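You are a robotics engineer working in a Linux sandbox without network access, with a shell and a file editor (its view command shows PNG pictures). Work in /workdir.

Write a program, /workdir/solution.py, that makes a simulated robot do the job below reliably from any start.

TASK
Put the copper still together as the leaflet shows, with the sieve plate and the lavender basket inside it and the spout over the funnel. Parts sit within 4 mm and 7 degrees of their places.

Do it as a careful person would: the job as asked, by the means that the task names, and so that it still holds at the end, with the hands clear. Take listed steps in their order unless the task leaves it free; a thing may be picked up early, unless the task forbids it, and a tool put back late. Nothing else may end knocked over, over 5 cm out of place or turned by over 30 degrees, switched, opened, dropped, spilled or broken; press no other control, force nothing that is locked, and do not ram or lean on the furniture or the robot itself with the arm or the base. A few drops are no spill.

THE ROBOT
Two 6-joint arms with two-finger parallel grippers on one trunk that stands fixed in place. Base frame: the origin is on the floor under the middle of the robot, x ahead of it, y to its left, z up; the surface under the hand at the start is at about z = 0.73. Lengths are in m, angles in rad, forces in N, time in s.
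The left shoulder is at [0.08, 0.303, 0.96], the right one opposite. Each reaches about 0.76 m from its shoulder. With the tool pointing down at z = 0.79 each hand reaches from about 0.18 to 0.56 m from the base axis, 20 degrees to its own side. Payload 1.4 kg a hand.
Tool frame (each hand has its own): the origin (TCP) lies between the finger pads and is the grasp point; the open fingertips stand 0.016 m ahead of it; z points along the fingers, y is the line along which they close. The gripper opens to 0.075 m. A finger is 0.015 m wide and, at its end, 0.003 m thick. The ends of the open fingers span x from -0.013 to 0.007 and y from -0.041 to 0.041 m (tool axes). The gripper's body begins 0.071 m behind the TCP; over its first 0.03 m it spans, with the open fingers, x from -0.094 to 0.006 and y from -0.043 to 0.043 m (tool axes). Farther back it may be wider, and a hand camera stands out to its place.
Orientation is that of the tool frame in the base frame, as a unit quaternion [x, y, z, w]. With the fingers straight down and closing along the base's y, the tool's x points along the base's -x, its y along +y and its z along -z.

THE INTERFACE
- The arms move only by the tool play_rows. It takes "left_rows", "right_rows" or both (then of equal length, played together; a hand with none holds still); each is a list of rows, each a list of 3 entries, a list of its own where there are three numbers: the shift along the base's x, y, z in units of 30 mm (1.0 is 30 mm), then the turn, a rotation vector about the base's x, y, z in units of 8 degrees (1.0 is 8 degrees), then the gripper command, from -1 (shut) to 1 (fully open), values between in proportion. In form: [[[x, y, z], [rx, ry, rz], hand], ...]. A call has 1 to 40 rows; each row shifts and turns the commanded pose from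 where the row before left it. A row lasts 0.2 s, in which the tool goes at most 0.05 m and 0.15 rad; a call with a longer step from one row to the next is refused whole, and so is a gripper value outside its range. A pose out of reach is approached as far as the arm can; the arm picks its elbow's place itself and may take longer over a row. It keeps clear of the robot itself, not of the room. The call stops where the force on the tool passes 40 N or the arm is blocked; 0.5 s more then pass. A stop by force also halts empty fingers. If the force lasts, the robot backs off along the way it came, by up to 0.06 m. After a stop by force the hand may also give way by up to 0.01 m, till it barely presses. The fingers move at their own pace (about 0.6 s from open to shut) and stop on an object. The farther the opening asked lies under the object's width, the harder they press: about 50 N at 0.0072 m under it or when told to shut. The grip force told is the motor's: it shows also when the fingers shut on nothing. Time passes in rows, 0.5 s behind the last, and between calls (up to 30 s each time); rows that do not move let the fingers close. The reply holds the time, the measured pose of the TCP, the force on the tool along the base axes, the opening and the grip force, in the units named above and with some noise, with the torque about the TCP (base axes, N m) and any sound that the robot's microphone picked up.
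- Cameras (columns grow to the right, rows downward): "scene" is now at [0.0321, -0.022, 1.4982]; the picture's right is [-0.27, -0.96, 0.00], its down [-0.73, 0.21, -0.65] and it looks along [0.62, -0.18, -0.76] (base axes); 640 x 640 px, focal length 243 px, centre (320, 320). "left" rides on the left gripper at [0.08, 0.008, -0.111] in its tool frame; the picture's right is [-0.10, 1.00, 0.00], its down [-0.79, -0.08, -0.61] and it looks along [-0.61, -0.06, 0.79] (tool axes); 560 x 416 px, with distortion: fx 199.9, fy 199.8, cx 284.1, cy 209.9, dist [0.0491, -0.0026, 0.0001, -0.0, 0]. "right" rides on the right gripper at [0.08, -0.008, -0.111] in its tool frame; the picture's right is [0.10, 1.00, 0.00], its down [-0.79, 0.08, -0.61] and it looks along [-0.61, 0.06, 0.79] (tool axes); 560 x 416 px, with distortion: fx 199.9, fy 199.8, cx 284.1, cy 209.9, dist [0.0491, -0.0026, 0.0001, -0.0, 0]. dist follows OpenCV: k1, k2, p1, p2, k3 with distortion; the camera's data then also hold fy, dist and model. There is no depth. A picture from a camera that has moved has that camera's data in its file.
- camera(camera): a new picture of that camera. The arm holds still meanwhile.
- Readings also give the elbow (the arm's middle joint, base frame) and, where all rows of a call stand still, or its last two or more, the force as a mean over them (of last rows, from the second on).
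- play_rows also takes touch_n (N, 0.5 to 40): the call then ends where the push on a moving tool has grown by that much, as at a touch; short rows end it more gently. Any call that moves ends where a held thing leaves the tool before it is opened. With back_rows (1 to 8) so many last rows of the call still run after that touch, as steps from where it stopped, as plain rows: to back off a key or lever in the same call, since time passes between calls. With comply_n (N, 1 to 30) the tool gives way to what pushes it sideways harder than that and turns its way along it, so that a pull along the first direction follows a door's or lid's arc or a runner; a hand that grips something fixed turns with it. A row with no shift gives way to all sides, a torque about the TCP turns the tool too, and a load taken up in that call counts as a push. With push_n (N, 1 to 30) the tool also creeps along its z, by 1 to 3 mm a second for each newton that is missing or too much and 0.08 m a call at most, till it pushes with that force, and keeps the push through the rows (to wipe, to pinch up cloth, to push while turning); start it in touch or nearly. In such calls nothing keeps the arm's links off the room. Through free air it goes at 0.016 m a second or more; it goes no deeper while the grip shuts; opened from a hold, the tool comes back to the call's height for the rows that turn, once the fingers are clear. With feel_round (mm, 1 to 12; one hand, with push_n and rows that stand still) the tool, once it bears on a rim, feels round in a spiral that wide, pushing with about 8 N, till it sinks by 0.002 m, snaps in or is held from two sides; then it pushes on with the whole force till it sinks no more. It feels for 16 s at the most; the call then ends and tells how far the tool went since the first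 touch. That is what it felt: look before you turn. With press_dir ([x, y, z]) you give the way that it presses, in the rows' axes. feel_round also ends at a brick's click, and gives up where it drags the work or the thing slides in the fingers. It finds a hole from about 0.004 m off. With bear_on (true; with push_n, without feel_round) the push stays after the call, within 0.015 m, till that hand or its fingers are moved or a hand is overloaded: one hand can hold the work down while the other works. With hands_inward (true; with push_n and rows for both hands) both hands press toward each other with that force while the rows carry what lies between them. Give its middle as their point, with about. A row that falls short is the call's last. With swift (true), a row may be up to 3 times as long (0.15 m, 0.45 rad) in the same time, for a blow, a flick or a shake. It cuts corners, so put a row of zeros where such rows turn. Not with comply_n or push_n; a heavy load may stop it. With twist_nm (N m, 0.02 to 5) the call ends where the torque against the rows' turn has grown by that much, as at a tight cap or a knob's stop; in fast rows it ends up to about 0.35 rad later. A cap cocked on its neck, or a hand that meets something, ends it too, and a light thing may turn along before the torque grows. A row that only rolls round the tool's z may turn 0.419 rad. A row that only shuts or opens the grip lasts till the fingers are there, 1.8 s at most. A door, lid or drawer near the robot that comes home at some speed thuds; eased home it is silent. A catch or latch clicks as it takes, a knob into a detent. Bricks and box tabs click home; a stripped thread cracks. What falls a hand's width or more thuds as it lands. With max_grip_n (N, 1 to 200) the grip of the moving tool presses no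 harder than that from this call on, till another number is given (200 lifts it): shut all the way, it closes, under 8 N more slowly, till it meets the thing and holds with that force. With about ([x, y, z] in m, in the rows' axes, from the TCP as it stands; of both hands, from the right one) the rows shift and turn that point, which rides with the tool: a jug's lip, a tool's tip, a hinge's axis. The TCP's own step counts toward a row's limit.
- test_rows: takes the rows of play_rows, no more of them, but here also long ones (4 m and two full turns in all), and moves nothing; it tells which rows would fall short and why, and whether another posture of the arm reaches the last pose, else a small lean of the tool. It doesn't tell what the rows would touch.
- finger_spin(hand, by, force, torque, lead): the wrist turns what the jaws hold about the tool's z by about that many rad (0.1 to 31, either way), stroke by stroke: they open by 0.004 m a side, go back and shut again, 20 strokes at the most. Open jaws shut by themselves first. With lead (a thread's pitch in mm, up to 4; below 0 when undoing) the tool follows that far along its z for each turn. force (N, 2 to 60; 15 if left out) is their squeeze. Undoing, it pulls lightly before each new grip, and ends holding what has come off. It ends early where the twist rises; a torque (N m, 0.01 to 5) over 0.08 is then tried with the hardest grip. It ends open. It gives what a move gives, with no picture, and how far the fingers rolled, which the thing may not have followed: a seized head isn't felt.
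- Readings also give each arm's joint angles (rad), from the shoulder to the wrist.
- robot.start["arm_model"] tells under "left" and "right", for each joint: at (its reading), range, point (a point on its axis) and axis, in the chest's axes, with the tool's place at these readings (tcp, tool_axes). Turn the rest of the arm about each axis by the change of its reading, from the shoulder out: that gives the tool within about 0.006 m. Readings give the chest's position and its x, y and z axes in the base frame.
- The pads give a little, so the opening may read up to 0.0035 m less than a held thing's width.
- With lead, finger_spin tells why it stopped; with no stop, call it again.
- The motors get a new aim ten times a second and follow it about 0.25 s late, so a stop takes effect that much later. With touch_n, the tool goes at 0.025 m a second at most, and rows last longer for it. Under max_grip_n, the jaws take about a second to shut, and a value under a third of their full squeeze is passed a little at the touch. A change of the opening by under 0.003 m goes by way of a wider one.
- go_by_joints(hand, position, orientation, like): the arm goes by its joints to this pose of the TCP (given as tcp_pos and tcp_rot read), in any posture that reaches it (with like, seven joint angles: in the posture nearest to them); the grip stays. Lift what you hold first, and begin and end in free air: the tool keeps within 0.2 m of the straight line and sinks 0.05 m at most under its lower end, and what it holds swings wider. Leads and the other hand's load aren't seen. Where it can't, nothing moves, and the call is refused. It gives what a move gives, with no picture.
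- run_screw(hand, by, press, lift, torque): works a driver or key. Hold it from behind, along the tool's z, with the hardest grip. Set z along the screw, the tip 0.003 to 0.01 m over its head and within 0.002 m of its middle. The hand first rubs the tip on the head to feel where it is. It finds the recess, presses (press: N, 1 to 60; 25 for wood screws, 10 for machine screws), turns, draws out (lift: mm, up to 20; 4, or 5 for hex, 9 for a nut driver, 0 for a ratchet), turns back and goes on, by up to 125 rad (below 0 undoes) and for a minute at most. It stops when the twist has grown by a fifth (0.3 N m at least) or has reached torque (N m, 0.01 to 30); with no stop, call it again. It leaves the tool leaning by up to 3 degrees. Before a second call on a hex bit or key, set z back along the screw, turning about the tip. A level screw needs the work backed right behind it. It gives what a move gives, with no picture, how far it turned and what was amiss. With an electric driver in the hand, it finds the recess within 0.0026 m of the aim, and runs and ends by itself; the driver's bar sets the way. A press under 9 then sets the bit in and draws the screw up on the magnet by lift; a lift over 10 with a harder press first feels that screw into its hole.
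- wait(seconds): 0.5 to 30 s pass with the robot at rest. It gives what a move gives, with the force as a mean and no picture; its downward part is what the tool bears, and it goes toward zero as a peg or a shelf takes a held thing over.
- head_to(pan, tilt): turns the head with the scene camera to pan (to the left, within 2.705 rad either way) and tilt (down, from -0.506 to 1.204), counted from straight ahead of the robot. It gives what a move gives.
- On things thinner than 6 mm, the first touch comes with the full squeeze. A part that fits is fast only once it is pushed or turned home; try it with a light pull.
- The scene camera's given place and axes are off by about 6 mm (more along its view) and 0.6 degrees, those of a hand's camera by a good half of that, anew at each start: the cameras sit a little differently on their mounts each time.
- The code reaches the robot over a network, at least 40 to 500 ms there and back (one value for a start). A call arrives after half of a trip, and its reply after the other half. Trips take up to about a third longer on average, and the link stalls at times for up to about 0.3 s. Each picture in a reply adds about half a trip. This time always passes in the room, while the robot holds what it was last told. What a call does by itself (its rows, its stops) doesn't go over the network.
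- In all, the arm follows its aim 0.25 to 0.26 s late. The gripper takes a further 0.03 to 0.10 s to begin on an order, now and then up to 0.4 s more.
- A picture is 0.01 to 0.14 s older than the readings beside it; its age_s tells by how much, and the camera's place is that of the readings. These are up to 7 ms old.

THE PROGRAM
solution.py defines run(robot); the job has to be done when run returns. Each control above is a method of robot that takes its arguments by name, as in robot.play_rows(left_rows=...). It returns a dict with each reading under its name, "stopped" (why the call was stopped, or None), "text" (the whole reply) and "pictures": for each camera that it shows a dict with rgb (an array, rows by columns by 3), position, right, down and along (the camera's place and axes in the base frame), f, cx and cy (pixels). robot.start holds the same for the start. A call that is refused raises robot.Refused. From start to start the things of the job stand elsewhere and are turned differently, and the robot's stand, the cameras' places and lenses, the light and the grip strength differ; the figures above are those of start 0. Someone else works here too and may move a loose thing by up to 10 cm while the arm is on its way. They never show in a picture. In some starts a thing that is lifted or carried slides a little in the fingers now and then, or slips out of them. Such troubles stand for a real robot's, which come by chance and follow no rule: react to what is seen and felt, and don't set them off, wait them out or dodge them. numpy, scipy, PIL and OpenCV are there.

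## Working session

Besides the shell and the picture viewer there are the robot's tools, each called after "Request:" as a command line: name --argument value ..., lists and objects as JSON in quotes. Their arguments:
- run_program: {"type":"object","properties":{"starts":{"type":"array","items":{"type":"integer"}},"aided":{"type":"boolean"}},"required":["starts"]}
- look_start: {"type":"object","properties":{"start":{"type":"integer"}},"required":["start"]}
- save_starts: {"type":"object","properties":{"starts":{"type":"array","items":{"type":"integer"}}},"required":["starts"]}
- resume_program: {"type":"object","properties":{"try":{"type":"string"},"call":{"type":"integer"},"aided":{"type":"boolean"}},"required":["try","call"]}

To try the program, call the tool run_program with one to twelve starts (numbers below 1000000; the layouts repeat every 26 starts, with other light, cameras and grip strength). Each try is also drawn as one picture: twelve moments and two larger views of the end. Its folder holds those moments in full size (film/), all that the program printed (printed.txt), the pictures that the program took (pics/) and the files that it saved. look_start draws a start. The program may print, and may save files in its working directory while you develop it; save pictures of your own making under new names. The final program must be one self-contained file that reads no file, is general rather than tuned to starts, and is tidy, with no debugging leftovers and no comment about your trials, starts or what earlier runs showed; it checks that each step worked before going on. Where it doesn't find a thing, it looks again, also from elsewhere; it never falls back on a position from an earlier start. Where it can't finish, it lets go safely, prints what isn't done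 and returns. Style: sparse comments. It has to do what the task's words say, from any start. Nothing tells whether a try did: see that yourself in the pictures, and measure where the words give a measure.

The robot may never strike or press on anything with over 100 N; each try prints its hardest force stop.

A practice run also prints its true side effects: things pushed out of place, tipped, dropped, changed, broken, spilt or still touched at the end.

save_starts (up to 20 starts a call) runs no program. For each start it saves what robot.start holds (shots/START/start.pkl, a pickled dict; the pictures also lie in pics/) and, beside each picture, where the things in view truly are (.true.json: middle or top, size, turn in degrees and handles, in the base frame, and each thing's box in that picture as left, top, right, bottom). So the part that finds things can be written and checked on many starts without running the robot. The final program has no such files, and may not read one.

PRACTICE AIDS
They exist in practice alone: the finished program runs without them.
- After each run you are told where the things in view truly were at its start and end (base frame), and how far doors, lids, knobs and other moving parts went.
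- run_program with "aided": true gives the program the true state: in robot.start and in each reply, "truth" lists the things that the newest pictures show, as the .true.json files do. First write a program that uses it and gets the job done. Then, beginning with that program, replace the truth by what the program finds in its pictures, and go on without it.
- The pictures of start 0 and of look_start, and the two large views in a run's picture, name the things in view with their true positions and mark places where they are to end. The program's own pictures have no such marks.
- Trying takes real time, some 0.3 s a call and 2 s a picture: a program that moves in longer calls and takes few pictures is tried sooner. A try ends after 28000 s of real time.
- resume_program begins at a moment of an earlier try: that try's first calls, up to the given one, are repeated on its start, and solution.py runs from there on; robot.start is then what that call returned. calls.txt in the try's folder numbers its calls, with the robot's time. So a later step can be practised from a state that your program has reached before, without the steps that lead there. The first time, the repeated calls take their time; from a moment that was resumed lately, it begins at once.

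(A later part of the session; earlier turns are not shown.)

```bash
cd /workdir; cat src/i_plan.py
```

```text
# ---------------------------------------------------------------- obstacles and paths

CELL, RINGS = 2 * MM, (0, 1, 2, 3, 5, 8, 12, 18, 24, 28, 32, 36)
NOTHING, EFFORT = np.zeros((0, 3)), np.array([1, 1, 0.8, 0.5, 0.5, 0.3])
PARK = {hand: np.array([0.1 * side, -0.45, 2.05, 1.3, 0, 0]) for hand, side in HANDS.items()}


class Terrain:
    """A height map of points and slabs. What is clear of it is also clear all the way up."""

    def __init__(self, points, slabs=(), floor=TABLE):
        corners = np.vstack([points[:, :2]] + [outline for outline, _ in slabs])
        self.low, self.floor = corners.min(0) - 0.08, floor
        self.size = ((corners.max(0) + 0.08 - self.low) / CELL).astype(int)
        heights = np.full(self.size, floor, np.float32)
        np.maximum.at(heights.ravel(), self.cells(points), points[:, 2])
        heights = cv2.morphologyEx(heights, cv2.MORPH_CLOSE, np.ones((3, 3)))
        for outline, top in slabs:
            inside = cv2.fillConvexPoly(np.zeros(self.size, np.uint8), ((outline - self.low) / CELL).astype(np.int32)[:, ::-1], 1)
            heights[(inside > 0) & (heights < top)] = top
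        self.layers = np.empty((len(RINGS), heights.size), np.float32)
        for k in range(RINGS[-1] + 1):
            if k in RINGS:
                self.layers[RINGS.index(k)] = heights.ravel()
            heights = cv2.dilate(heights, cv2.getStructuringElement(cv2.MORPH_RECT if k % 2 else cv2.MORPH_CROSS, (3, 3)))

    def cells(self, points):
        x, y = (((points[..., k] - self.low[k]) / CELL).astype(np.int32).clip(0, self.size[k] - 1) for k in (0, 1))
        return x * self.size[1] + y

    def room(self, points, rings=len(RINGS)):
        """At least so far are these points from everything."""
        cells, z = self.cells(points), points[..., 2].astype(np.float32)
        room = np.minimum(z - self.layers[0, cells], RINGS[rings - 1] * CELL)
        for k in range(1, rings):
            room = np.minimum(room, np.maximum(z - self.layers[k, cells], RINGS[k - 1] * CELL))
        (_, _, under), (front, side, top) = PLATFORM.cloud.min(0), PLATFORM.cloud.max(0)
        beyond = np.maximum(np.maximum(points[..., 0] - front, abs(points[..., 1]) - side), np.maximum(z - top, under - z))
        return np.minimum(room, beyond)

    def lift(self, points, ring):
        """How far these points must rise to be above all that lies within a ring's reach of them."""
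        return max((self.layers[ring, self.cells(points)] - points[:, 2]).max(), 0)


@functools.cache
def probes(hand, *widths):
    """Points on a gripper that opens to these widths, with the room that each must keep."""
    cloud = FINGERS[1].cloud
    corners = FINGERS[1].pieces[0].corners
    tip = np.vstack([corners, *np.linspace(corners[1:4:2], corners[5::2], 9)[1:-1], thinned(cloud[cloud[:, 2] > -0.012], 9 * MM)])
    shank = np.vstack([p.corners for p in FINGERS[1].pieces[1:]] + [thinned(cloud[cloud[:, 2] < -0.012], 0.016)])
    finger_points = np.vstack([tip + Y * w / 2 for w in widths] + [np.unique(shank, axis=0) + Y * max(widths) / 2])
    body = np.vstack([PALM.cloud[PALM.cloud[:, 2] > -0.15], CAMERAS[hand].cloud])
    points = np.vstack([finger_points, finger_points * (1, -1, 1), thinned(body, 0.024), PALM.pieces[0].corners,
                        CAMERAS[hand].pieces[0].corners])
    return points, np.interp(-points[:, 2], (-0.005, 0.03, 0.07), (1.5 * MM, 4 * MM, 8 * MM))


def bulk(hand, q):
    """Centres of spheres that cover a gripper roughly."""
    return apply(forward(hand, q), np.array([[0, 0, -0.01], [0.05, 0, -0.11], [-0.01, 0, -0.08], [-0.07, 0, -0.08]]))


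class Arm:
    """An arm where it is believed to be mounted, for planning in true joint angles."""

    def __init__(self, hand, stand):
        self.hand, self.stand = hand, stand

    def tool(self, q):
        return self.stand @ forward(self.hand, q)

    def joints(self, T):
        return inverse(self.hand, inv(self.stand) @ T)

    def link_room(self, terrain, q):
        """Room between the links and the terrain, the arm's own shoulder and the other arm, which is parked."""
        hand, idle = self.hand, other(self.hand)
        points, gripper, links = chain(hand, q)[0], bulk(hand, q), limbs(hand, q)
        own = segment_distance(gripper, points[..., :2, :] - [0.1 * Z, 0 * Z], points[..., 1:3, :]).min((-1, -2)) - 0.1
        parked = np.vstack([bulk(idle, PARK[idle]), limbs(idle, PARK[idle])[::2]])
        apart = norm(np.concatenate([gripper, links[..., -3:, :]], -2)[..., None, :] - parked, axis=-1).min((-1, -2))
        ahead = dot(points[..., 4, :] - root(hand), turns(2, q[..., 0])[..., 0]) - 0.08
        return np.min([terrain.room(apply(self.stand, links)).min(-1) - LIMB_RADIUS, own, apart - 0.14, ahead], 0)

    def room(self, terrain, q, width, load=NOTHING):
        """Room round the whole arm. `load` holds points in the tool's frame."""
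        points, keep = probes(self.hand, round(width, 3))
        points, keep = np.vstack([points, load]), np.r_[keep, np.full(len(load), 2 * MM)]
        return np.minimum((terrain.room(apply(self.tool(q), points), 8) - keep).min(-1), self.link_room(terrain, q))

    def hover(self, terrain, T, width, load=NOTHING):
        """The lowest pose straight above this one from which the arm can travel."""
        poses = shifted(T, np.outer(np.arange(0.02, 0.125, 0.005), Z))
        q, margin = self.joints(poses)
        room = np.minimum(self.room(terrain, q, width, load), 0.018)
        worse = (margin < 0.04) | ((room < 0) & (np.maximum.accumulate(room) > 0))
        return poses[np.where(np.cumsum(worse), -1, room).argmax()]

    def route(self, terrain, start, goal, width, load=NOTHING, wanted=0.014):
        """Joint positions that lead to the goal with room to spare, or None."""
        ends = np.array([start, goal])
        tools, at_ends = self.tool(ends), np.minimum(self.room(terrain, ends, width, load), wanted) - 2.5 * MM

        def clear(a, b):
            q = np.linspace(a, b, int(abs(b - a).max() / 0.025) + 2)
            away = norm(self.tool(q)[:, None, :3, 3] - tools[:, :3, 3], axis=2)
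            return (self.room(terrain, q, width, load) >= np.minimum(wanted, (at_ends + 0.15 * away).min(1))).all()

        if clear(start, goal):
            return [goal]
        rng = np.random.default_rng(0)
        shifts = np.vstack([np.outer([0.03, 0.06, 0.1, 0.15], Z), rng.normal(size=(100, 3)) * 0.05 + 0.04 * Z])
        between = rng.dirichlet((1, 1, 0.5), 500) @ [start, goal, PARK[self.hand]]
        between += rng.normal(size=(500, 6)) * (0.2, 0.3, 0.3, 0.3, 0.2, 0.3) - (0, 0.15, 0.1, 0, 0, 0)
        nodes = np.vstack([self.joints(shifted(tools[:, None], shifts))[0].reshape(-1, 6), between, PARK[self.hand]])
        nodes = nodes[(nodes > LOWEST + 0.1).all(1) & (nodes < HIGHEST - 0.1).all(1) & (nodes[:, 2] > 0.65)]
        nodes = np.vstack([ends, nodes[self.room(terrain, nodes, width, load) > wanted + 2 * MM]])
        lengths, checked = norm((nodes[:, None] - nodes) * EFFORT, axis=2) + 0.15, set()
        for _ in range(400):
            path, before = [0], dijkstra(lengths, indices=1, return_predecessors=True)[1]
            if before[0] < 0:
                break
            while path[-1] != 1:
                path.append(before[path[-1]])
            legs = set(zip(path, path[1:]))
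            blocked = [leg for leg in legs - checked if not clear(*nodes[list(leg)])]
            if not blocked:
                return nodes[path[1:]]
            checked |= legs
            for a, b in blocked:
                lengths[a, b] = lengths[b, a] = 0
        return self.route(terrain, start, goal, width, load, wanted / 2) if wanted > 0.01 and terrain.floor == TABLE else None


# ---------------------------------------------------------------- grasps and relays

AROUND = 24
ROOMY, TIGHT = 0.018, 0.0105  # how much wider than a part the fingers come down
LET_GO = 2 / 3  # the share of that by which they open again
Carry = collections.namedtuple('Carry', 'cost hand grasp axis width spare target final')


class Grasps:
    """Tool poses in a part's frame, one row of them round the grip's axis for each place, depth and lean."""

    def __init__(self, name, makeshift):
        self.name, self.ways = name, PARTS[name].ways or AROUND
        depths = np.array([1, 5.5, 10] + [11.8] * makeshift) * MM
        grips = [(grip, 0) for grip in PARTS[name].grips] + [(grip, 3) for grip in MAKESHIFT_GRIPS.get(name, []) * makeshift]
        rows = [row for grip, penalty in grips for row in self.rows(*grip, depths, penalty)]
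        self.poses, self.cost, self.width, self.axis = map(np.array, zip(*rows))

    def rows(self, a, b, width, depths, penalty):
        a, b = (end * MM * Z if np.isscalar(end) else np.array(end) * MM for end in (a, b))
        axis, length, width = frame(a, aligning(Z, unit(b - a))), norm(b - a), width * MM
        cloud, around = thinned(SHAPES[self.name].cloud, 4 * MM), np.arange(AROUND) * 2 * np.pi / AROUND
        sites = [length / 2] if length < 0.012 else np.linspace(4 * MM, length - 4 * MM, int(length / 0.015) + 2)
        for site, depth, lean in itertools.product(sites, depths, np.arange(-130, 131, 10) * DEG):
            poses = axis @ frame(site * Z, pointing(around, lean)) @ frame(-depth * Z)
            x, _, z = apply(inv(poses[0]), np.linspace(a, b, 30)).T
            contact = length * ((z < 0.0135) & (z > -0.015) & (x < 0.005) & (x > 0.867 * z - 0.0135)).mean()
            near = apply(inv(poses if self.ways == 1 else poses[:1]), cloud[norm(cloud - poses[0, :3, 3], axis=1) < 0.07])
            near[..., 1] = abs(near[..., 1]) - width / 2
            pinched = np.min([p.distance(near).min(-1) for p in FINGERS[1].pieces[:2]], 0) < -1.2 * MM
            cost = penalty + 2.5 * max(1 - contact / 0.014, 0) + 3 * (depth > 0.011) + np.where(pinched, np.inf, 0 * around)
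            if self.ways == 4:
                cost += np.where(np.arange(AROUND) % 6, np.inf, 60 * site)
            if contact > 3.5 * MM and np.isfinite(cost).any():
                yield poses, cost, width, np.array([a, b])

    def room(self, terrain, hand, tools, rows, widths):
        room = np.zeros(len(tools))
        for width in set(self.width[rows]):
            points, keep = probes(hand, *(min(width + w, OPEN) for w in widths))
            these = np.flatnonzero(self.width[rows] == width)
            for some in np.array_split(these, len(these) // 400 + 1):
                room[some] = (terrain.room(apply(tools[some], points), 6) - keep).min(1, initial=1)
        return room

    def own_cost(self, R, spare):
        """What each grasp costs wherever the part rests in this rotation, the fingers coming straight down."""
        cloud, tools = apply(frame(X, R), SHAPES[self.name].cloud), frame(X, R) @ self.poses
        lean = np.arccos(-tools[..., 2, 2].clip(-1, 1))
        cost = self.cost + (lean / (45 * DEG)) ** 2 + (tools[..., 2, 1] / 0.4) ** 2
        if R[2, 2] > 0.99:
            overhead = tools[..., 2, :3] @ unit(MOUNT['right'][:3, 3] * (1, 0, 1))
            cost += np.interp(overhead, np.cos([32 * DEG, 10 * DEG]), (0, 4))
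        cost[(lean > 95 * DEG) | (abs(tools[..., 2, 1]) > 0.65)] = np.inf
        if not PARTS[self.name].ways and R[2, 2] > 0.9999:
            row = np.flatnonzero(np.isfinite(cost[:, 0]))
            which, picks = row, tools[row, 0]
        else:
            which = np.nonzero(np.isfinite(cost))
            row, picks = which[0], tools[which]
        extra = tightness(self.room(Terrain(cloud, floor=-1), 'right', picks, row, [spare]) + 1.5 * MM)
        cost[which] += extra[:, None] if which is row else extra
        return cost

    def costs(self, arms, terrain, T, own, spare, rise):
        """The cost of every grasp for each arm with the part at T: (arms, rows, around)."""
        costs = np.full((len(arms), *own.shape), np.inf, np.float32)
        row, column = np.nonzero(np.isfinite(own))
        tools = T @ self.poses[row, column]
        for k, arm in enumerate(arms):
            q, margin = arm.joints(np.array([tools, shifted(tools, rise * Z)]))
            margin = margin.min(0)
            good = np.flatnonzero(margin > (0.07 if spare > TIGHT else 0.035))
            room = self.room(terrain, arm.hand, tools[good], row[good], [0, spare])
            if T[0, 3] < 0.38:
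                low, high = (self.room(terrain, arm.hand, shifted(tools[good], up * Z), row[good], [spare]) for up in (0.015, 0.04))
                room = np.minimum(room, np.minimum(low, np.maximum(high, -MM)))
            room = np.minimum(room, arm.link_room(terrain, q[:, good]).min(0) / 2)
            costs[k, row[good], column[good]] = own[row[good], column[good]] + tightness(room) \
                + 3 * np.exp(-margin[good] / 0.15) + 0.15 * dot(q[0, good, 4:], q[0, good, 4:])
        return costs

    def folded(self, costs):
        """The least cost among grasps that the part's symmetry makes alike."""
        return costs.reshape(2, -1, self.ways, AROUND // self.ways).min(2)


def tightness(room):
    return np.where(room > -1.2 * MM, 4 * np.exp(-np.maximum(room, -0.01) / (2.5 * MM)) + 8 * (room < 0), np.inf)


grasps_of = functools.lru_cache(3)(Grasps)


def standing(name, R, spot):
    """The pose of a part in this rotation with its middle over a spot and its lowest point on it."""
    shape = SHAPES[name]
    return frame(spot - np.r_[(R @ shape.centre)[:2], (np.vstack(shape.hulls) @ R[2]).min()], R)


def plan_transfer(grasps, T, goal, arms, terrain, stopovers, spare, whim):
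    """The next carry that brings a part nearer to its goal, if need be by way of one or two stopovers."""
    name = grasps.name
    own = functools.cache(lambda up, spare: grasps.own_cost(aligning(unit(np.array(up)), Z), spare))

    def costs(pose, spare, rise=0.03):
        return grasps.costs(arms, terrain, pose, own(tuple(pose[2, :3].round(2)), spare), spare, rise)

    def step(target, put, cost, final):
        k, row, fold = np.unravel_index((first + grasps.folded(put)).argmin(), first.shape)
        a, b = (fold + c[k, row, fold::first.shape[2]].argmin() * first.shape[2] for c in (take, put))
        target = target @ flat(0, 0, 0, (b - a) * 2 * np.pi / AROUND)
        return Carry(cost, arms[k].hand, T @ grasps.poses[row, a], grasps.axis[row], grasps.width[row], spare, target, final)

    take = costs(T, spare)
    take += whim * np.random.default_rng(whim).random(take.shape[:2])[..., None]
    first = grasps.folded(take)
    best, last, stops = (np.inf,), np.zeros_like(first), []
    if goal is not None:
        put = costs(goal, LET_GO * spare, terrain.lift(apply(goal, SHAPES[name].cloud), 3) + 0.02)
        last = grasps.folded(put)
        best = step(goal, put, (first + last).min(), True)
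    for batch in stopovers if np.isfinite(first).any() and np.isfinite(last).any() and best[0] > 13 else ():
        for release, rest in batch:
            put = costs(release, spare)
            again = put if rest is release else costs(rest, spare)
            penalty = (6 if name in TOPPLY else 3) + 2 * (rest is not release)
            stops.append((release, put, grasps.folded(put).ravel() + penalty, grasps.folded(again).ravel()))
        if stops:
            puts, takes = (np.array([stop[k] for stop in stops]) for k in (2, 3))
            onward = (takes + last.ravel()).min(1) if goal is not None else np.zeros(len(stops))
            onward = np.minimum(onward, (takes + (puts + onward[:, None]).min(0)).min(1))
            total = (first.ravel() + puts).min(1) + onward
            if total.min() < best[0]:
                best = step(*stops[total.argmin()][:2], total.min(), False)
        if best[0] < 24:
            break
    return best if np.isfinite(best[0]) else None


TOPPLY = ('funnel', 'thermometer', 'pillar')


@functools.cache
def rolling(name):
    """For each whole degree of tilt, the tilt at which a part comes to rest on level ground."""
    shape, rest = TUB if name == 'bucket' else SHAPES[name], np.arange(181)
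    heights = ((shape.cloud.mean(0) - np.vstack(shape.hulls)) @ turns(1, rest * DEG)[:, 2].T).max(0)
    downhill = np.array([min(rest[max(k - 6, 0):k + 7], key=heights.__getitem__) for k in rest])
    for _ in range(40):
        rest = downhill[rest]
    return rest


def rest_tilts(name):
    return sorted(set(rolling(name)) - {0})


def toppled(name, T):
    """Where a part comes to rest that is let go of at this pose on level ground."""
    shape, tilt = SHAPES[name], tilt_of(T)
    fall = rot(unit(cross(Z, T[:3, 2])) * (rolling(name)[round(tilt / DEG)] * DEG - tilt))
    if name == 'swan':
        fall = aligning(np.copysign(1, T[2, 1]) * T[:3, 1], Z)
    return standing(name, fall @ T[:3, :3], np.r_[apply(T, shape.centre)[:2], apply(T, shape.cloud)[:, 2].min()])


def relay_attitudes(name, T):
    """Groups of ways to put a part down for a while: its rotation at release and at rest, and how many yaws to try."""
    fallen = toppled(name, T)
    as_it_is = [(T[:3, :3], fallen[:3, :3], 8)] * int(norm(difference(fallen, T)[3:]) > 5 * DEG)
    if name == 'swan':
        return [[(R, R, 12) for R in turns(0, np.array([-90, 90]) * DEG)], as_it_is]
    upright, rests, ways = np.eye(3), [tilt for tilt in rest_tilts(name) if tilt < 170], PARTS[name].ways
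    rolls = spins(4)[1:] if ways == 1 else [upright]
    lying = [turns(1, tilt * DEG) @ R for tilt in rests for R in rolls]
    if ways == 1 and abs(tilt_of(T) - np.pi / 2) < 0.1:
        lying = [T[:3, :3]]
    falls = [(rest + 0.55 * (np.flatnonzero(rolling(name) == rest)[-1] - rest), rest) for rest in [0] + rests]
    falling = [(turns(1, release * DEG) @ R, turns(1, rest * DEG) @ R, 6) for release, rest in falls for R in rolls
               if rest + 10 < release < tilt_of(T) / DEG]
    return [[(upright, upright, {0: 1, 4: 5, 1: 8}[ways])], [(R, R, 8) for R in lying], falling + as_it_is]
```

```bash
cd /workdir; head -c 29000 src/j_task.py
```

```text
# ---------------------------------------------------------------- the job

SQUEEZE = {'flask': 16, 'funnel': 16, 'basket': 16, 'thermometer': 16, 'pillar': 40}
TIPS = {'stove': -4, 'bucket': -4, 'swan': 0}  # degrees by which a part leans as it is drawn in; sockets lean back
HIGH = TABLE + 0.095  # above every loose part, wherever it may have got to
PATIENCE = 14


class Setback(Exception):
    """A step did not work out; the state of things must be looked at anew."""


def slide_spread(tool, down, turn, astray=0.3):
    """How a held thing may have moved between the pads, as a twist in the tool's frame."""
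    cov, gravity = variances(np.array([astray, 0.2, astray]) * MM, np.array([0.5, turn, 0.5]) * DEG), tool[2, :3] * (1, 0, 1)
    cov[:3, :3] += np.outer(gravity, gravity) * (down * MM) ** 2
    return cov


class Builder:
    def __init__(self, robot):
        self.world = World()
        self.belief = self.world.belief
        self.rig = Rig(robot, self.belief)
        self.parked, self.doubted, self.tries = set(), set(), collections.Counter()
        self.origin, self.spare, self.clearness, self.checked, self.trace = None, ROOMY, 0.0, False, []

    # Moving

    def held(self, hand):
        return next((name for name, holder in self.belief.holder.items() if holder == hand), None)

    def load(self, hand):
        name = self.held(hand)
        return apply(self.belief.pose[name], thinned(SHAPES[name].cloud, 7 * MM)) if name else NOTHING

    def span(self, hand):
        return self.rig.width(hand) if self.held(hand) else self.rig.opening[hand]

    def guard(self, hand, stopped):
        name = self.held(hand)
        if name and self.rig.width(hand) < 3 * MM:
            self.belief.drop(name)
            raise Setback(f'the {name} slipped out of the fingers')
        if stopped:
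            raise Setback(f'the {hand} arm: {stopped}')

    def travel(self, hand, q, floor=TABLE):
        self.park(other(hand))
        belief, arm = self.belief, self.world.arm(hand)
        route = arm.route(self.world.terrain(floor=floor), belief.joints(hand), q, self.span(hand), self.load(hand))
        if route is None and floor > TABLE:
            return self.travel(hand, q)
        if route is None:
            raise Setback(f'no clear way for the {hand} arm')
        self.parked.discard(hand)
        self.guard(hand, self.rig.follow(hand, [belief.reading_for(hand, q) for q in route]))

    def park(self, hand):
        if hand not in self.parked:
            self.travel(hand, PARK[hand], HIGH)
            self.parked.add(hand)

    def glide(self, hand, T, pace=0.012, **options):
        """A short straight move of the real tool to a pose."""
        start = self.rig.pose(hand)
        twist = difference(forward(hand, self.belief.reading_for(hand, self.world.arm(hand).joints(T)[0])), start)
        shares = np.linspace(0, 1, int(max(norm(twist[:3]) / pace, norm(twist[3:]) / 0.06) + 2.8))[1:]
        self.guard(hand, self.rig.play(hand, [nudged(start, twist * s * (2 - s)) for s in shares], **options))

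    def hover(self, hand, T):
        return self.world.arm(hand).hover(self.world.terrain(), T, self.span(hand), self.load(hand))

    def rise(self, hand):
        self.glide(hand, self.hover(hand, self.belief.tool(hand)))

    def height(self, hand, T, point):
        return (apply(self.belief.tool(hand), point) - apply(T, point))[2]

    def steer(self, hand, T, point, sink, gain=0.6):
        """One step down that takes out a share of the error by which a point of the tool misses its place at T."""
        now = self.belief.tool(hand) @ frame(point)
        twist = difference(T @ frame(point), now) * gain * (1, 1, 0, 0.4, 0.4, 0.4) - sink * np.eye(6)[2]
        self.glide(hand, nudged(now, twist) @ frame(-point))

    def approach(self, hand, T, point, low, high):
        """Sinks steadily to a height over T. With the joints' friction, a hand that turns back jumps sideways."""
        for _ in range(14):
            height = self.height(hand, T, point)
            if low < height < high:
                break
            step = 0.7 * (height - max(low, high - 3 * MM))
            self.steer(hand, T, point, np.clip(step, 1.5 * MM, max(4 * MM, step / 2)) if step > 0 else step - MM)

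    def press(self, hand, T, point, mouth, push=0.0):
        """Sinks in short steps until the load bears on something. Returns its height over T and the force."""
        free, stalls, gap = self.rig.push(hand) - push, 0, self.height(hand, T, point)
        for _ in range(30):
            push, down = self.rig.push(hand) - free, gap < 2 * MM
            if gap < -6 * MM or push > (1.3 if down else 2.5) or stalls > (1 if down else 2):
                break
            sink = 8 * MM if 0.012 < gap < mouth - 5 * MM and push < 1 and not stalls else 3.5 * MM
            self.steer(hand, T, point, sink, 0.6 if gap > mouth - 2 * MM else 0.15)
            gap, before = self.height(hand, T, point), gap
            stalls = stalls + 1 if before - gap < 1.2 * MM else 0
            self.trace.append('%.1f/%.1f' % (gap * 1e3, self.rig.push(hand) - free))
            if before - gap > 2.5 * MM and self.rig.push(hand) - free < 0.8:
                free += 0.4 * (self.rig.push(hand) - free)
        return gap, self.rig.push(hand) - free

    def draw_in(self, hand, T, point, way, push):
        """Draws a load that bears on a rim lightly along it until it drops in, and sets it straight. Returns the force."""
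        free, start = self.rig.push(hand) - push, self.belief.tool(hand) @ frame(point)
        rim = self.height(hand, T, point)
        for step in range(1, 9):
            gap = self.height(hand, T, point)
            if gap < max(rim - 2.2 * MM, 2.5 * MM):
                break
            sink = np.clip(1.5 - (self.rig.push(hand) - free), -2, 2) * MM
            self.steer(hand, shifted(start, 1.2 * MM * step * way) @ frame(-point), point, sink, 0.8)
            self.trace.append('>%.1f/%.1f' % (self.height(hand, T, point) * 1e3, self.rig.push(hand) - free))
        self.glide(hand, frame(apply(self.belief.tool(hand), point) - MM * Z, T[:3, :3]) @ frame(-point))
        self.trace.append('|%.1f/%.1f' % (self.height(hand, T, point) * 1e3, self.rig.push(hand) - free))
        return self.rig.push(hand) - free

    # Looking

    def look(self, camera):
        view = self.rig.photo(camera)
        self.world.observe(view)
        for name, (support, edges) in view.seen.items():
            if name in ('base', *self.world.resting_parts()) and edges > 30 and support < 0.26 and not self.world.covered(name):
                self.doubted.add(name)
        return view

    def survey(self):
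        world, belief, rig = self.world, self.belief, self.rig
        for hand in HANDS:
            rig.follow(hand, [PARK[hand]])
            self.parked.add(hand)
        rig.take(rig.robot.head_to(pan=-0.2, tilt=1.0))
        views = [rig.photo('scene')]
        views[0].fixed = views[0].blockers = world.robot_layout(views[0])
        clues = [Clues(views[0])]
        for name in ('table', 'base', 'leaflet'):
            world.place_fixture(name, clues)
        world.find_boards(clues)
        world.find_cloth(clues)
        front, left = belief.pose['table'][:2, 3] + (-0.35, 0.53)
        columns = {'left': (left - 0.14, max(left - 0.4, 0)), 'right': (min(left - 0.66, -0.1), max(left - 0.92, -0.6))}
        for hand in HANDS:
            for y, order in zip(columns[hand], (1, -1)):
                for ahead, lean in ((0.1, 0), (0.17, 20), (0.27, 30))[::order]:
                    x = max(front + ahead, 0.25 + ahead / 4)
                    azimuth = np.arctan2(y - root(hand)[1], x - root(hand)[0]) / 2
                    q, margin = inverse(hand, frame((x, y, 0.92), pointing(azimuth, lean * DEG)))
                    if margin > 0.03:
                        rig.follow(hand, [q], 0.04)
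                        views.append(rig.photo(hand))
            rig.follow(hand, [PARK[hand]], 0.04)
        views.append(rig.photo('scene'))
        world.review(views)
        world.review(views)
        clues = [Clues(view) for view in views]
        world.find_boards(clues)
        world.review(views)
        world.find_cloth(clues)
        world.find_parts(list(PARTS), clues)
        world.review(views)
        for name in world.resting_parts():
            world.settle(name)

    def vantage(self, hand, point, near, earlier):
        """Joint angles for a clear picture of a point from well above the loose parts, unlike the earlier ones."""
        arm, terrain = self.world.arm(hand), self.world.terrain(floor=HIGH)
        azimuth, lean, back = np.mgrid[0:360:15, -20:61:20, 70:200:30].reshape(3, -1)
        tools = frame(point, pointing(azimuth * DEG, lean * DEG)) @ frame(np.outer(back * MM, -Z))
        q, margin = arm.joints(tools)
        sight = unit((tools @ MOUNT[hand])[:, :3, 3] - point)
        cost = norm((q - near) * EFFORT, axis=1) + back / 100
        for before in (unit(view.pose[:3, 3] - point) for view in earlier):
            cost += 3 * np.maximum(sight @ before, 0) ** 4 + 2 * (unit(sight[:, :2]) @ unit(before[:2])) ** 4
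        good = np.flatnonzero(margin > 0.1)
        good = good[arm.room(terrain, q[good], self.span(hand), self.load(hand)) > 0.012]
        others = [(SHAPES[name], inv(T)) for name, T in self.world.resting_parts().items()
                  if norm(apply(T, SHAPES[name].centre) - point) > 0.02]
        for k in good[np.argsort(cost[good])[:40]]:
            spots, eye = point + 0.015 * sight[k] + 0.012 * spins(4)[:, 0], (tools[k] @ MOUNT[hand])[:3, 3]
            cost[k] += 5 * max((shape.hides(apply(T, eye), apply(T, spots)).mean() for shape, T in others), default=0)
        good = good[np.argsort(cost[good])[:40]] if len(good) else good
        return q[good[0]] if len(good) else None

    def view_of(self, point, earlier, hand=None, near=None):
        """One more picture of a point, by the given hand or the nearer one."""
        hand = hand or next(iter(HANDS.keys() - self.parked), 'left' if point[1] > 0 else 'right')
        for hand in (hand, other(hand)):
            q = self.vantage(hand, point, self.belief.joints(hand) if near is None else near, earlier)
            if q is not None:
                self.travel(hand, q, HIGH)
                return self.look(hand)
        for hand in HANDS:
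            self.park(hand)
        return self.look('scene')

    def inspect(self, name, views=(), needed=2, hand=None, near=None):
        """Confirms from different sides where a resting thing is, or else counts it as lost."""
        world, belief, views = self.world, self.belief, list(views)
        expected = belief.pose[name]
        point = apply(expected, SHAPES[name].centre * (1, 1, 1.4))
        while len(views) < 3:
            views.append(self.view_of(point, views, hand, near))
            self.note('inspect', name, views[-1])
            support, edges = np.array([view.seen.get(name, (0, 0)) for view in views]).T
            if len(views) >= needed and edges.max() > 22 and support @ edges > (0.5 if len(views) < 3 else SURE) * edges.sum():
                break
            near = None
        else:
            world.misses.append((name, expected))
            belief.drop(name)
            self.note('LOST', name)
        self.doubted.discard(name)
        if name in world.resting_parts():
            world.settle(name, 1.1 if name in world.seated else min(0.6 + 0.1 * self.tries[name], 1.1))
            self.note('fault %.2f' % world.fault(name) if world.ready_for(name) else 'fault -', name)

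    def find(self, names, views, least):
        clues = [Clues(view) for view in views]
        if 'base' in names:
            self.world.place_fixture('base', clues)
            if 'base' in self.belief.pose:
                self.world.follow_base()
        self.world.find_parts([name for name in names if name in PARTS], clues, least)
        self.note('found %s' % {n: self.world.log.get(n) for n in names if n in self.belief.pose}, names[0])
        return [name for name in names if name not in self.belief.pose]

    def search(self, names):
        """Looks for lost things: where they were last, then all over the table, each time from other places."""
        world, belief = self.world, self.belief
        rng, views = np.random.default_rng(max(self.tries[name] for name in names)), []
        for name in [name for name in names if name in belief.last_seen][:2]:
            centre, around = apply(belief.last_seen[name], SHAPES[name].centre), []
            points = [np.r_[centre[:2] + rng.normal(size=2) * 0.01, TABLE + 0.03]] * 3
            if name in PARTS and world.ready_for(name) and norm((world.seat(name)[:3, 3] - centre)[:2]) < 0.03:
                points = [apply(world.seat(name), SHAPES[name].centre)] * 2 + points[:2]
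            for point in points:
                around.append(self.view_of(point, around))
                self.note('search', name, around[-1])
            views += around
        names = self.find(names, views, 0.45) if views else names
        if not names:
            return
        for ahead, aside in itertools.product((-0.2, 0), (0.36, 0.12, -0.12, -0.36)):
            point = np.r_[belief.pose['table'][:2, 3] + (ahead, aside * (1 if ahead else -1)) + rng.normal(size=2) * 0.03, TABLE + 0.04]
            point[0] = np.clip(point[0], 0.28, 0.62)
            views.append(self.view_of(point, views[-1:], 'left' if point[1] > 0 else 'right'))
        for hand in HANDS:
            self.park(hand)
        views.append(self.look('scene'))
        names = self.find(names, views, 0)
        if names:
            raise Setback('not found: ' + ', '.join(names))

    # Handling

    def slide(self, name, *spread):
        A = lever(-self.belief.pose[name][:3, 3])
        self.belief.loosen(name, A @ slide_spread(self.belief.tool(self.belief.holder[name]), *spread) @ A.T)

    def look_at_load(self, name, *spread):
        """Fits the held part anew, and searches for it between the pads if its edges are not where they were."""
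        belief, hand, shape = self.belief, self.belief.holder[name], SHAPES[name]
        self.slide(name, *spread)
        view = self.look(hand)
        support, edges = view.seen.get(name, (0, 0))
        if edges > 30 and support < max(self.clearness - 0.1, 0.5):
            view.blockers = [entry for entry in view.blockers if entry[0] != name]
            tool, options = belief.tool(hand), []
            for down, turn in itertools.product((0, 4, 8, 13, 19), (0, -7, 7, -15, 15, -25, 25, -38, 38)):
                T = tool @ frame(-down * MM * unit(tool[2, :3] * (1, 0, 1)), turns(1, turn * DEG)) @ belief.pose[name]
                A = lever(tool[:3, 3] - apply(T, shape.centre)) @ both(tool)
                options.append(fit(shape, T, A @ slide_spread(tool, 3, 5, 0.7) @ A.T, [view]))
            T, better, _ = max(options, key=lambda option: option[1] - 0.15 * norm(difference(option[0], belief.world(name))))
            self.note('slide? %.2f -> %.2f %s' % (support, better, np.round(difference(T, belief.world(name)) * ([1e3] * 3 + [1 / DEG] * 3), 1)), name)
            if better > max(support + 0.04, 0.42) + 0.15 * norm(difference(T, belief.world(name))):
                belief.pose[name] = inv(tool) @ T
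                self.slide(name, 2, 3, 1)
                view = self.look(hand)
                support = view.seen.get(name, (0, 0))[0]
        self.clearness = support
        return view

    def pick(self, name, hand, grasp, axis, width):
        belief, rig = self.belief, self.rig
        self.travel(hand, self.world.arm(hand).joints(self.hover(hand, belief.pose[name] @ grasp))[0])
        for height in (6 * MM, 0):
            view = self.look(hand)
            self.note('hover' if height else 'at grasp', name, view, difference(belief.tool(hand), belief.pose[name] @ grasp))
            support, edges = view.seen.get(name, (0, 0))
            if edges > 30 and support < 0.36:
                self.doubted.add(name)
                raise Setback(f'the {name} is not where it was')
            if height:
                self.glide(hand, shifted(belief.pose[name] @ grasp, 0.016 * Z))
            self.approach(hand, belief.pose[name] @ grasp, 0 * Z, -0.8 * MM, height + 2 * MM)
        self.doubted.discard(name)
        self.origin, self.clearness = belief.pose[name], support
        rig.set_opening(hand, 0, still=6, max_grip_n=SQUEEZE.get(name, 28))
        self.note('shut %.1f of %.1f' % (rig.width(hand) * 1e3, width * 1e3), name, None, difference(belief.tool(hand), belief.pose[name] @ grasp))
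        if abs(rig.width(hand) - width + MM) > 3.5 * MM:
            rig.set_opening(hand, min(width + self.spare, OPEN), still=4)
            self.doubted.add(name)
            raise Setback(f'the {name} was not properly in the fingers')
        belief.hand_over(name, hand)
        self.world.seated.discard(name)
        self.slide(name, 0.3, 1, 0.4)
        for point in [*axis] + [axis[0] + 0.03 * np.rint(cross(Z, grasp[:3, 1]))] * (PARTS[name].ways == 4):
            belief.centre_in_grip(name, point)
        self.rise(hand)
        self.note('lifted', name, self.look_at_load(name, 1.2, 1.2))

    def best_release(self, name, targets):
        """The one of these poses, or of their likes by symmetry, at which the held part is best let go of."""
        belief, hand = self.belief, self.belief.holder[name]
        arm, terrain = self.world.arm(hand), self.world.terrain()
        poses = (np.array(targets)[:, None] @ frame(R=spins(PARTS[name].ways or 48))).reshape(-1, 4, 4)
        tools = poses @ inv(belief.pose[name])
        rise = terrain.lift(apply(poses[0], SHAPES[name].cloud), 3) + 0.02
        q, margin = arm.joints(shifted(tools[None], np.array([1.5 * MM * Z, rise * Z])[:, None]))
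        margin = margin.min(0)
        cost = 3 * np.exp(-margin.clip(0) / 0.15) + 0.15 * dot(q[0, :, 4:], q[0, :, 4:]) - 2 * -tools[:, 2, 2] + 6 * tools[:, 2, 1] ** 2
        good = np.flatnonzero((margin > 0.02) & (tools[:, 2, 2] < 0.2))
        good = good[np.argsort(cost[good])[:400]]
        cost = cost[good] + tightness(arm.room(terrain, q[0, good], min(self.span(hand) + LET_GO * self.spare, OPEN)) + 1.5 * MM)
        return poses[good[cost.argmin()]] if np.isfinite(cost).any() else None

    def put(self, name, target, final):
        """Lowers the held part into its seat, its holder or on to a free spot, and lets go once it is down."""
        world, belief, hand = self.world, self.belief, self.belief.holder[name]
        parent = PARTS[name].parent if final else 'cooler board' if name == 'swan' and tilt_of(target) < 0.2 else None
        planned, mouth = target @ inv(belief.pose[name]), world.terrain().lift(apply(target, SHAPES[name].cloud), 2)
        foot = 0.028 * Z * (name == 'swan') if parent else SHAPES[name].centre
        on_parent = inv(belief.pose[parent]) @ target if parent else None

        def place():
            pose = world.goal(name) if final else belief.pose[parent] @ on_parent if parent else target
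            return spun(name, pose, planned @ belief.pose[name])

        def aim(way=0 * Z):
            """The tool's pose with the part down, or tipped and set back to be drawn in some way, and the part's foot."""
            point = apply(belief.pose[name], foot)
            twist = np.r_[-3 * MM * way, TIPS.get(name, 4) * DEG * cross(Z, way)]
            return nudged(place() @ inv(belief.pose[name]) @ frame(point), twist) @ frame(-point), point

        def look(tag, *spread):
            view = self.look_at_load(name, *spread)
            self.note(tag, name, view, difference(belief.tool(hand) @ frame(aim()[1]), aim()[0] @ frame(aim()[1])))
            if final and self.doubted & set(bearers(name)):
                raise Setback(f'the seat of the {name} has moved')

        self.travel(hand, world.arm(hand).joints(self.hover(hand, aim()[0]))[0])
        look('over', 1.2, 0.8)
        if norm(difference(aim()[0], planned) * (1, 1, 1, 0.06, 0.06, 0.06)) > 0.012:
            raise Setback(f'the {name} has slid in the fingers')
        sight = unit((aim()[0][:3, :3] @ (aim()[1] - MOUNT[hand][:3, 3])) * (1, 1, 0))
        ways = turns(2, np.array([45, 225, 135, 315, 45] if PARTS[name].ways == 4 else [0, 180, 45, 225, 135]) * DEG) @ sight
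        for way in [*ways, 0 * Z] if parent and PARTS[name].ways == 4 else [0 * Z, *ways]:
            self.glide(hand, shifted(aim(way)[0], (mouth + 0.02) * Z))
            self.approach(hand, *aim(way), mouth + 0.014, mouth + 0.03)
            for height in (0.011, 4 * MM) if parent else (5 * MM,):
                look('near', 0.2, 0.3, 0.1)
                self.approach(hand, *aim(way), -1, mouth + height)
            self.note('aligned', name, None, difference(belief.tool(hand) @ frame(aim()[1]), aim(way)[0] @ frame(aim()[1])))
            self.trace = []
            gap, push = self.press(hand, *aim(way), mouth)
            if way.any():
                gap, push = self.press(hand, *aim(), mouth, self.draw_in(hand, *aim(), way, push))
            self.note('pressed gap %.1f of %.1f %s' % (gap * 1e3, mouth * 1e3, ' '.join(self.trace)), name)
            if not parent:
                break
            for bearer in bearers(name) if final else [parent]:
                belief.loosen(bearer, resting(0.6, 1, 0.2, 0.6) if bearer in PARTS else resting(0.5, 0.3))
            self.slide(name, 0.8, 1.5 if way.any() else 0.8, 0.3 if gap < 3 * MM else 1)
            if gap > 3 * MM and abs(gap - mouth) < 4.5 * MM:
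                belief.expect(name, shifted(belief.world(name), (mouth - gap) * Z), resting(99, 99, 1, 99), parent)
            if -4.5 * MM < gap < 3.3 * MM:
                belief.expect(name, place(), resting(1.5, 99, 1, 99), parent)
            if gap < 5 * MM:
                look('down', 0, 0, 0)
            off = difference(belief.world(name), place())
            if -4.5 * MM < gap < 3.3 * MM and abs(off[2]) < 3.3 * MM and norm(off[:2]) < 5 * MM and norm(off[3:]) < 10 * DEG:
                break
        else:
            self.rise(hand)
            return False
        self.guard(hand, self.rig.play(hand, [shifted(self.rig.pose(hand), np.clip(push - 0.3, 0, 4) * MM * Z)]))
        self.let_go(name, place(), parent)
        return True

    def release_width(self, hand):
        """Shares the room between the inside and the outside of the fingers, which would wedge in a neck."""
        terrain, tool, width = self.world.terrain(), self.belief.tool(hand), self.rig.width(hand)

        def room(opening):
            fingers = np.vstack([shape.cloud + Y * side * opening / 2 for side, shape in FINGERS.items()])
            return min(terrain.room(apply(tool, fingers)).min() + 1.5 * MM, (opening - width - MM) / 2)

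        return max(np.minimum(width + np.array([6.5, 8, 10, 13, 17, 22]) * MM, OPEN), key=room)

    def let_go(self, name, place, parent):
        belief, hand = self.belief, self.belief.holder[name]
        opening = self.release_width(hand)
        belief.hand_over(name, None)
        if not parent:
            belief.put(name, toppled(name, belief.pose[name]), resting(3, 3, 3, 1))
        belief.loosen(name, loose(2, 5))
        if parent:
            belief.expect(name, place, resting(1, 99, 0.5, 5) if name in WOBBLY else resting(1.5, 99, 0.7, 2.5), parent)
        self.rig.set_opening(hand, opening, still=5)
        self.rise(hand)
        view = self.rig.photo(hand)
        if name in WOBBLY:
            self.world.find_lean(name, view)
        self.world.observe(view)
        self.note('left', name, view)
        self.inspect(name, [view], 3 if name in WOBBLY else 2, hand)

    def put_aside(self, name, planned=()):
        world, origin = self.world, self.origin
        terrain, present = world.terrain(), self.belief.world(name)[:3, :3]
        from_holder = name in SLOTS and tilt_of(origin) < 0.2
        back = [origin] * int(origin[2, 3] < TABLE + 0.04 and not from_holder and not world.collides(name, origin))
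        as_it_is = [standing(name, R @ present, spot) for spot in world.free_spots(name, terrain) for R in spins(12)]
        stopovers = ([way[0] for way in batch] for batch in world.stopovers(name, origin, terrain))
        for targets in itertools.chain([planned, back], stopovers, [as_it_is]):
            target = self.best_release(name, targets) if targets else None
            if target is not None and self.put(name, target, False):
                return
        raise Setback(f'nowhere to put the {name}')

    def carry(self, name, shunned=None):
        """Brings a part to its seat or a step nearer to it, or else away from a point that it is to shun."""
        world, belief, wanted, planned = self.world, self.belief, shunned is None, []
        self.tries[name] += 1
        if name not in belief.holder:
            before = belief.pose[name]
            plan = world.plan(name, wanted, shunned, 2 * max(self.tries[name] - 3, 0))
            if plan is None:
                crowder = world.crowder(name) if wanted and self.tries[name] > 1 else None
                if crowder:
                    return self.carry(crowder, before[:3, 3])
                self.doubted.add(name)
                raise Setback(f'no way to take the {name}')
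            hand, grasp, self.spare = plan.hand, inv(before) @ plan.grasp, plan.spare
            self.note('plan %s c%.1f%s lean %.0f %.0f %s' % (hand, plan.cost, 'T' * (plan.spare < ROOMY), 180 - tilt_of(plan.grasp) / DEG, 180 - tilt_of(plan.target @ grasp) / DEG, plan.final or 'relay t%.0f' % (tilt_of(plan.target) / DEG)), name)
            self.rig.opening[hand] = min(plan.width + plan.spare, OPEN)
            upright = tilt_of(before) < 3 * DEG
            belief.loosen(name, resting(1.5, 3) if upright else loose(2, 4))
            self.inspect(name, needed=1 if upright else 2, hand=hand, near=world.arm(hand).joints(self.hover(hand, plan.grasp))[0])
            if name not in belief.pose or world.in_place(name) and wanted:
                return None
            belief.pose[name] = spun(name, belief.pose[name], before)
            if norm(difference(belief.pose[name] @ grasp, plan.grasp) * (1, 1, 1, 0.05, 0.05, 0.05)) > 0.008:
                return None
            self.pick(name, hand, grasp, plan.axis, plan.width)
            planned = [] if plan.final else [plan.target]
        target = self.best_release(name, [world.goal(name)]) if wanted and not planned else None
        if target is None or not self.put(name, target, True):
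            self.put_aside(name, planned)
        return None

    def recover(self):
        for hand in HANDS.keys() - self.parked:
            arm = self.world.arm(hand)
            if not self.held(hand) and self.rig.opening[hand] == 0:
                self.rig.set_opening(hand, 0.03)
            if arm.room(self.world.terrain(), self.belief.joints(hand), self.span(hand), self.load(hand)) < 0.01:
                self.rise(hand)

    def note(self, *args):
        pass

    def advance(self):
        """Does the next thing that is due."""
        world, belief = self.world, self.belief
        self.doubted &= belief.pose.keys() - belief.holder.keys()
        lost = [name for name in ('base', *PARTS) if name not in belief.pose]
        if self.doubted and 'base' not in lost:
            name = min(self.doubted, key=['base', *PARTS].index)
            self.tries['doubt ' + name] += 1
            belief.loosen(name, resting(2, 1) if name == 'base' else loose(1.5, 3))
            self.inspect(name)
        elif lost:
            self.tries.update(lost)
            self.search(lost)
        elif not self.left_to_do():
            self.look_over()
        else:
            due, self.checked = self.left_to_do()[0], False
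            name = next(iter(belief.holder), None) or world.blocker(due) or due
            self.carry(name, None if name == due and not world.blocker(due) else belief.world(due)[:3, 3])

    def look_over(self):
        views = []
        for name in ('boiler', 'bucket', 'swan'):
            views.append(self.view_of(apply(self.belief.pose[name], SHAPES[name].centre), views[-1:]))
            self.note('final', name, views[-1])
        self.doubted.update(WOBBLY)
        self.checked = True

    def left_to_do(self):
        return [name for name in PARTS if not self.world.in_place(name)]

    def build(self):
        self.survey()
        self.recovering = False
        while (self.left_to_do() or self.doubted or not self.checked) and max(self.tries.values(), default=0) < PATIENCE:
            try:
                if self.recovering:
                    self.recovering = False
                    self.tries['recover'] += 0.3
                    self.recover()
                self.advance()
            except Setback as setback:
                self.note('SETBACK %s' % setback, 'base')
                self.recovering = True
        for hand in HANDS:
            sel
```

```bash
cd /workdir; tail -c +29001 src/j_task.py; cat dev/spy.py dev/core.py dev/ed.py
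```

```text
f.park(hand)
        print('not done:', self.left_to_do(), dict(self.tries))
from core import *
import pickle,time,traceback,resource
from shapes0 import NAMES,truth_pose
from show import draw
class Spy:
    def __init__(s,r): s.r=r;s.start=r.start;s.truth={};pickle.dump(r.start,open('start.pkl','wb'));s.fresh={};s.log=open('log.pkl','wb');s.absorb(r.start);s.n=0
    def absorb(s,r):
        if r.get('truth'):
            s.fresh={NAMES.get(t['name'],t['name']):t for t in r['truth']};s.truth.update(s.fresh)
    def __getattr__(s,n):
        def f(**k):
            r=getattr(s.r,n)(**k);s.n+=1
            if n=='camera': s.absorb(r);s.last=r
            pickle.dump((n,k,{a:b for a,b in r.items() if a not in('pictures','truth')}),s.log);s.log.flush()
            return r
        return f
class Dev(Builder):
    def __init__(s,robot):
        s.spy=Spy(robot);s.out=open('notes.txt','w');s.rec=open('rec.pkl','wb');s.t0=time.time();super().__init__(s.spy)
    def say(s,*a): print(*a,file=s.out,flush=True)
    def note(s,tag,name,view=None,err=None):
        B=s.belief;h=B.holder.get(name) or (view.name if view is not None and view.name in HANDS else None)
        o='%3d %-8s %-9s'%(s.spy.n,name,tag)
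        if err is not None: o+=' e%s'%' '.join('%.1f'%x for x in err[:3]*1e3)+' r%.1f'%(norm(err[3:])/DEG)
        if h: o+=' F%s w%.0f'%(' '.join('%.0f'%x for x in s.rig.reading[h+'_contact_force']),s.rig.width(h)*1e3)
        if view is not None:
            par=PARTS[name].parent if name in PARTS else 'base';F=s.spy.fresh
            o+=' | '+' '.join('%s %.2f/%d'%(n[:4],*view.seen[n]) for n in (name,par) if n in view.seen)
            low=['%s %.2f/%d'%(n,*v) for n,v in view.seen.items() if v[0]<.33 and v[1]>30 and n in PARTS and n!=name]
            if name in F and name in B.pose:
                mid=lambda n:np.array([{'bucket':.0185,'swan':-.0005}.get(n,0),0,F[n]['size'][2]/2])
                ref=par if par in F and par in B.pose and norm(np.array(F[name]['centre'])-F[par]['centre'])<.15 else None
                if ref:
                    tru=np.array(F[name]['centre'])-F[par]['centre'];bel=apply(B.world(name),mid(name))-apply(B.world(par),mid(par))
                    o+=' | true %s t%d b-t %s t%.1f'%(' '.join('%.0f'%x for x in tru*1e3),F[name]['tilt'],' '.join('%.1f'%x for x in (bel-tru)*1e3),tilt_of(B.world(name))/DEG)
                else: o+=' | abs t%d b-t %s t%.1f'%(F[name]['tilt'],' '.join('%.1f'%x for x in (apply(B.world(name),mid(name))-F[name]['centre'])*1e3),tilt_of(B.world(name))/DEG)
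            if low: o+=' LOW '+', '.join(low)
            cv2.imwrite('v%03d_%s_%s.jpg'%(s.spy.n,name,tag.split()[0]),draw(view,2)[::-1,::-1] if view.name in HANDS else draw(view,2))
            pickle.dump(dict(n=s.spy.n,tag=tag,name=name,pic={k:v for k,v in s.spy.last['pictures'][view.name].items() if k!='rgb'},cam=view.name,pose=view.pose,width=view.width,q=view.q,white=view.white,things={n:B.world(n) for n in B.pose},holder=dict(B.holder),tools={h:B.tool(h) for h in HANDS},truth=dict(s.spy.fresh),seen=view.seen),s.rec);s.rec.flush()
        s.say(o)
    def finish(s):
        F=s.spy.truth;G=truth_pose(F['base']);o=''
        for n in PARTS:
            if n not in F: continue
            c=apply(G,drawn(n)+np.array([{'bucket':.0185,'swan':-.0005}.get(n,0),0,F[n]['size'][2]/2]));e=(F[n]['centre']-c)*1e3
            y=wrap(F[n]['yaw']-F['base']['yaw'],360/PARTS[n].ways) if PARTS[n].ways else 0
            o+=' %s%.1f'%(n[:2],norm(e))+('t%d'%F[n]['tilt'] if F[n]['tilt']>1 else '')+('y%d'%y if abs(y)>1 else '')+('z%.0f'%e[2] if abs(e[2])>1.6 else '')
        s.say('999 FINAL'+o)
        print('calls',s.spy.n,'real %.0f cpu %.0f mem %d'%(time.time()-s.t0,time.process_time(),resource.getrusage(0).ru_maxrss/1e3))
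def go(robot,cls=Dev):
    d=cls(robot)
    try: d.build()
    except Exception: print(traceback.format_exc()[-700:])
    d.finish()
class Dropper(Dev):
    """practice only: lets go of some parts half way, to exercise the recovery"""
    def __init__(s,robot,names):
        super().__init__(robot);s.rng=np.random.default_rng(int(robot.start['pictures']['scene']['rgb'].sum()));s.todo=set(names(s.rng));follow=s.rig.follow
        def f(hand,route,*a,**k):
            n=s.held(hand)
            if n not in s.todo: return follow(hand,route,*a,**k)
            s.todo.discard(n);q=s.belief.q[hand];follow(hand,[q+(route[0]-q)*s.rng.uniform(.15,.7)])
            s.note('DROP at %s'%s.belief.world(n)[:3,3].round(2),n);s.rig.set_opening(hand,min(s.rig.width(hand)+.03,OPEN),still=4);s.rig.set_opening(hand,0,still=5)
            return follow(hand,route,*a,**k)
        s.rig.follow=f
for _f in ['a_geom','b_arm','c_shapes','d_view','e_belief','f_rig','g_find','h_world','i_plan','j_task']: exec(compile(open(f'/workdir/src/{_f}.py').read(),_f+'.py','exec'))
np.set_printoptions(precision=4,suppress=True,linewidth=170)
def sub(f,a,b,cnt=1):
    f='/workdir/src/'+f;s=open(f).read();assert s.count(a)>=1,(f,a[:60]);open(f,'w').write(s.replace(a,b) if cnt==0 else s.replace(a,b,cnt))
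def between(f,a,b,new):
    f='/workdir/src/'+f;s=open(f).read();i=s.index(a);j=s.index(b,i) if b else len(s);open(f,'w').write(s[:i]+new+s[j:])
J,W,P,V,B,F,R='j_task.py','h_world.py','i_plan.py','d_view.py','e_belief.py','g_find.py','f_rig.py'
```

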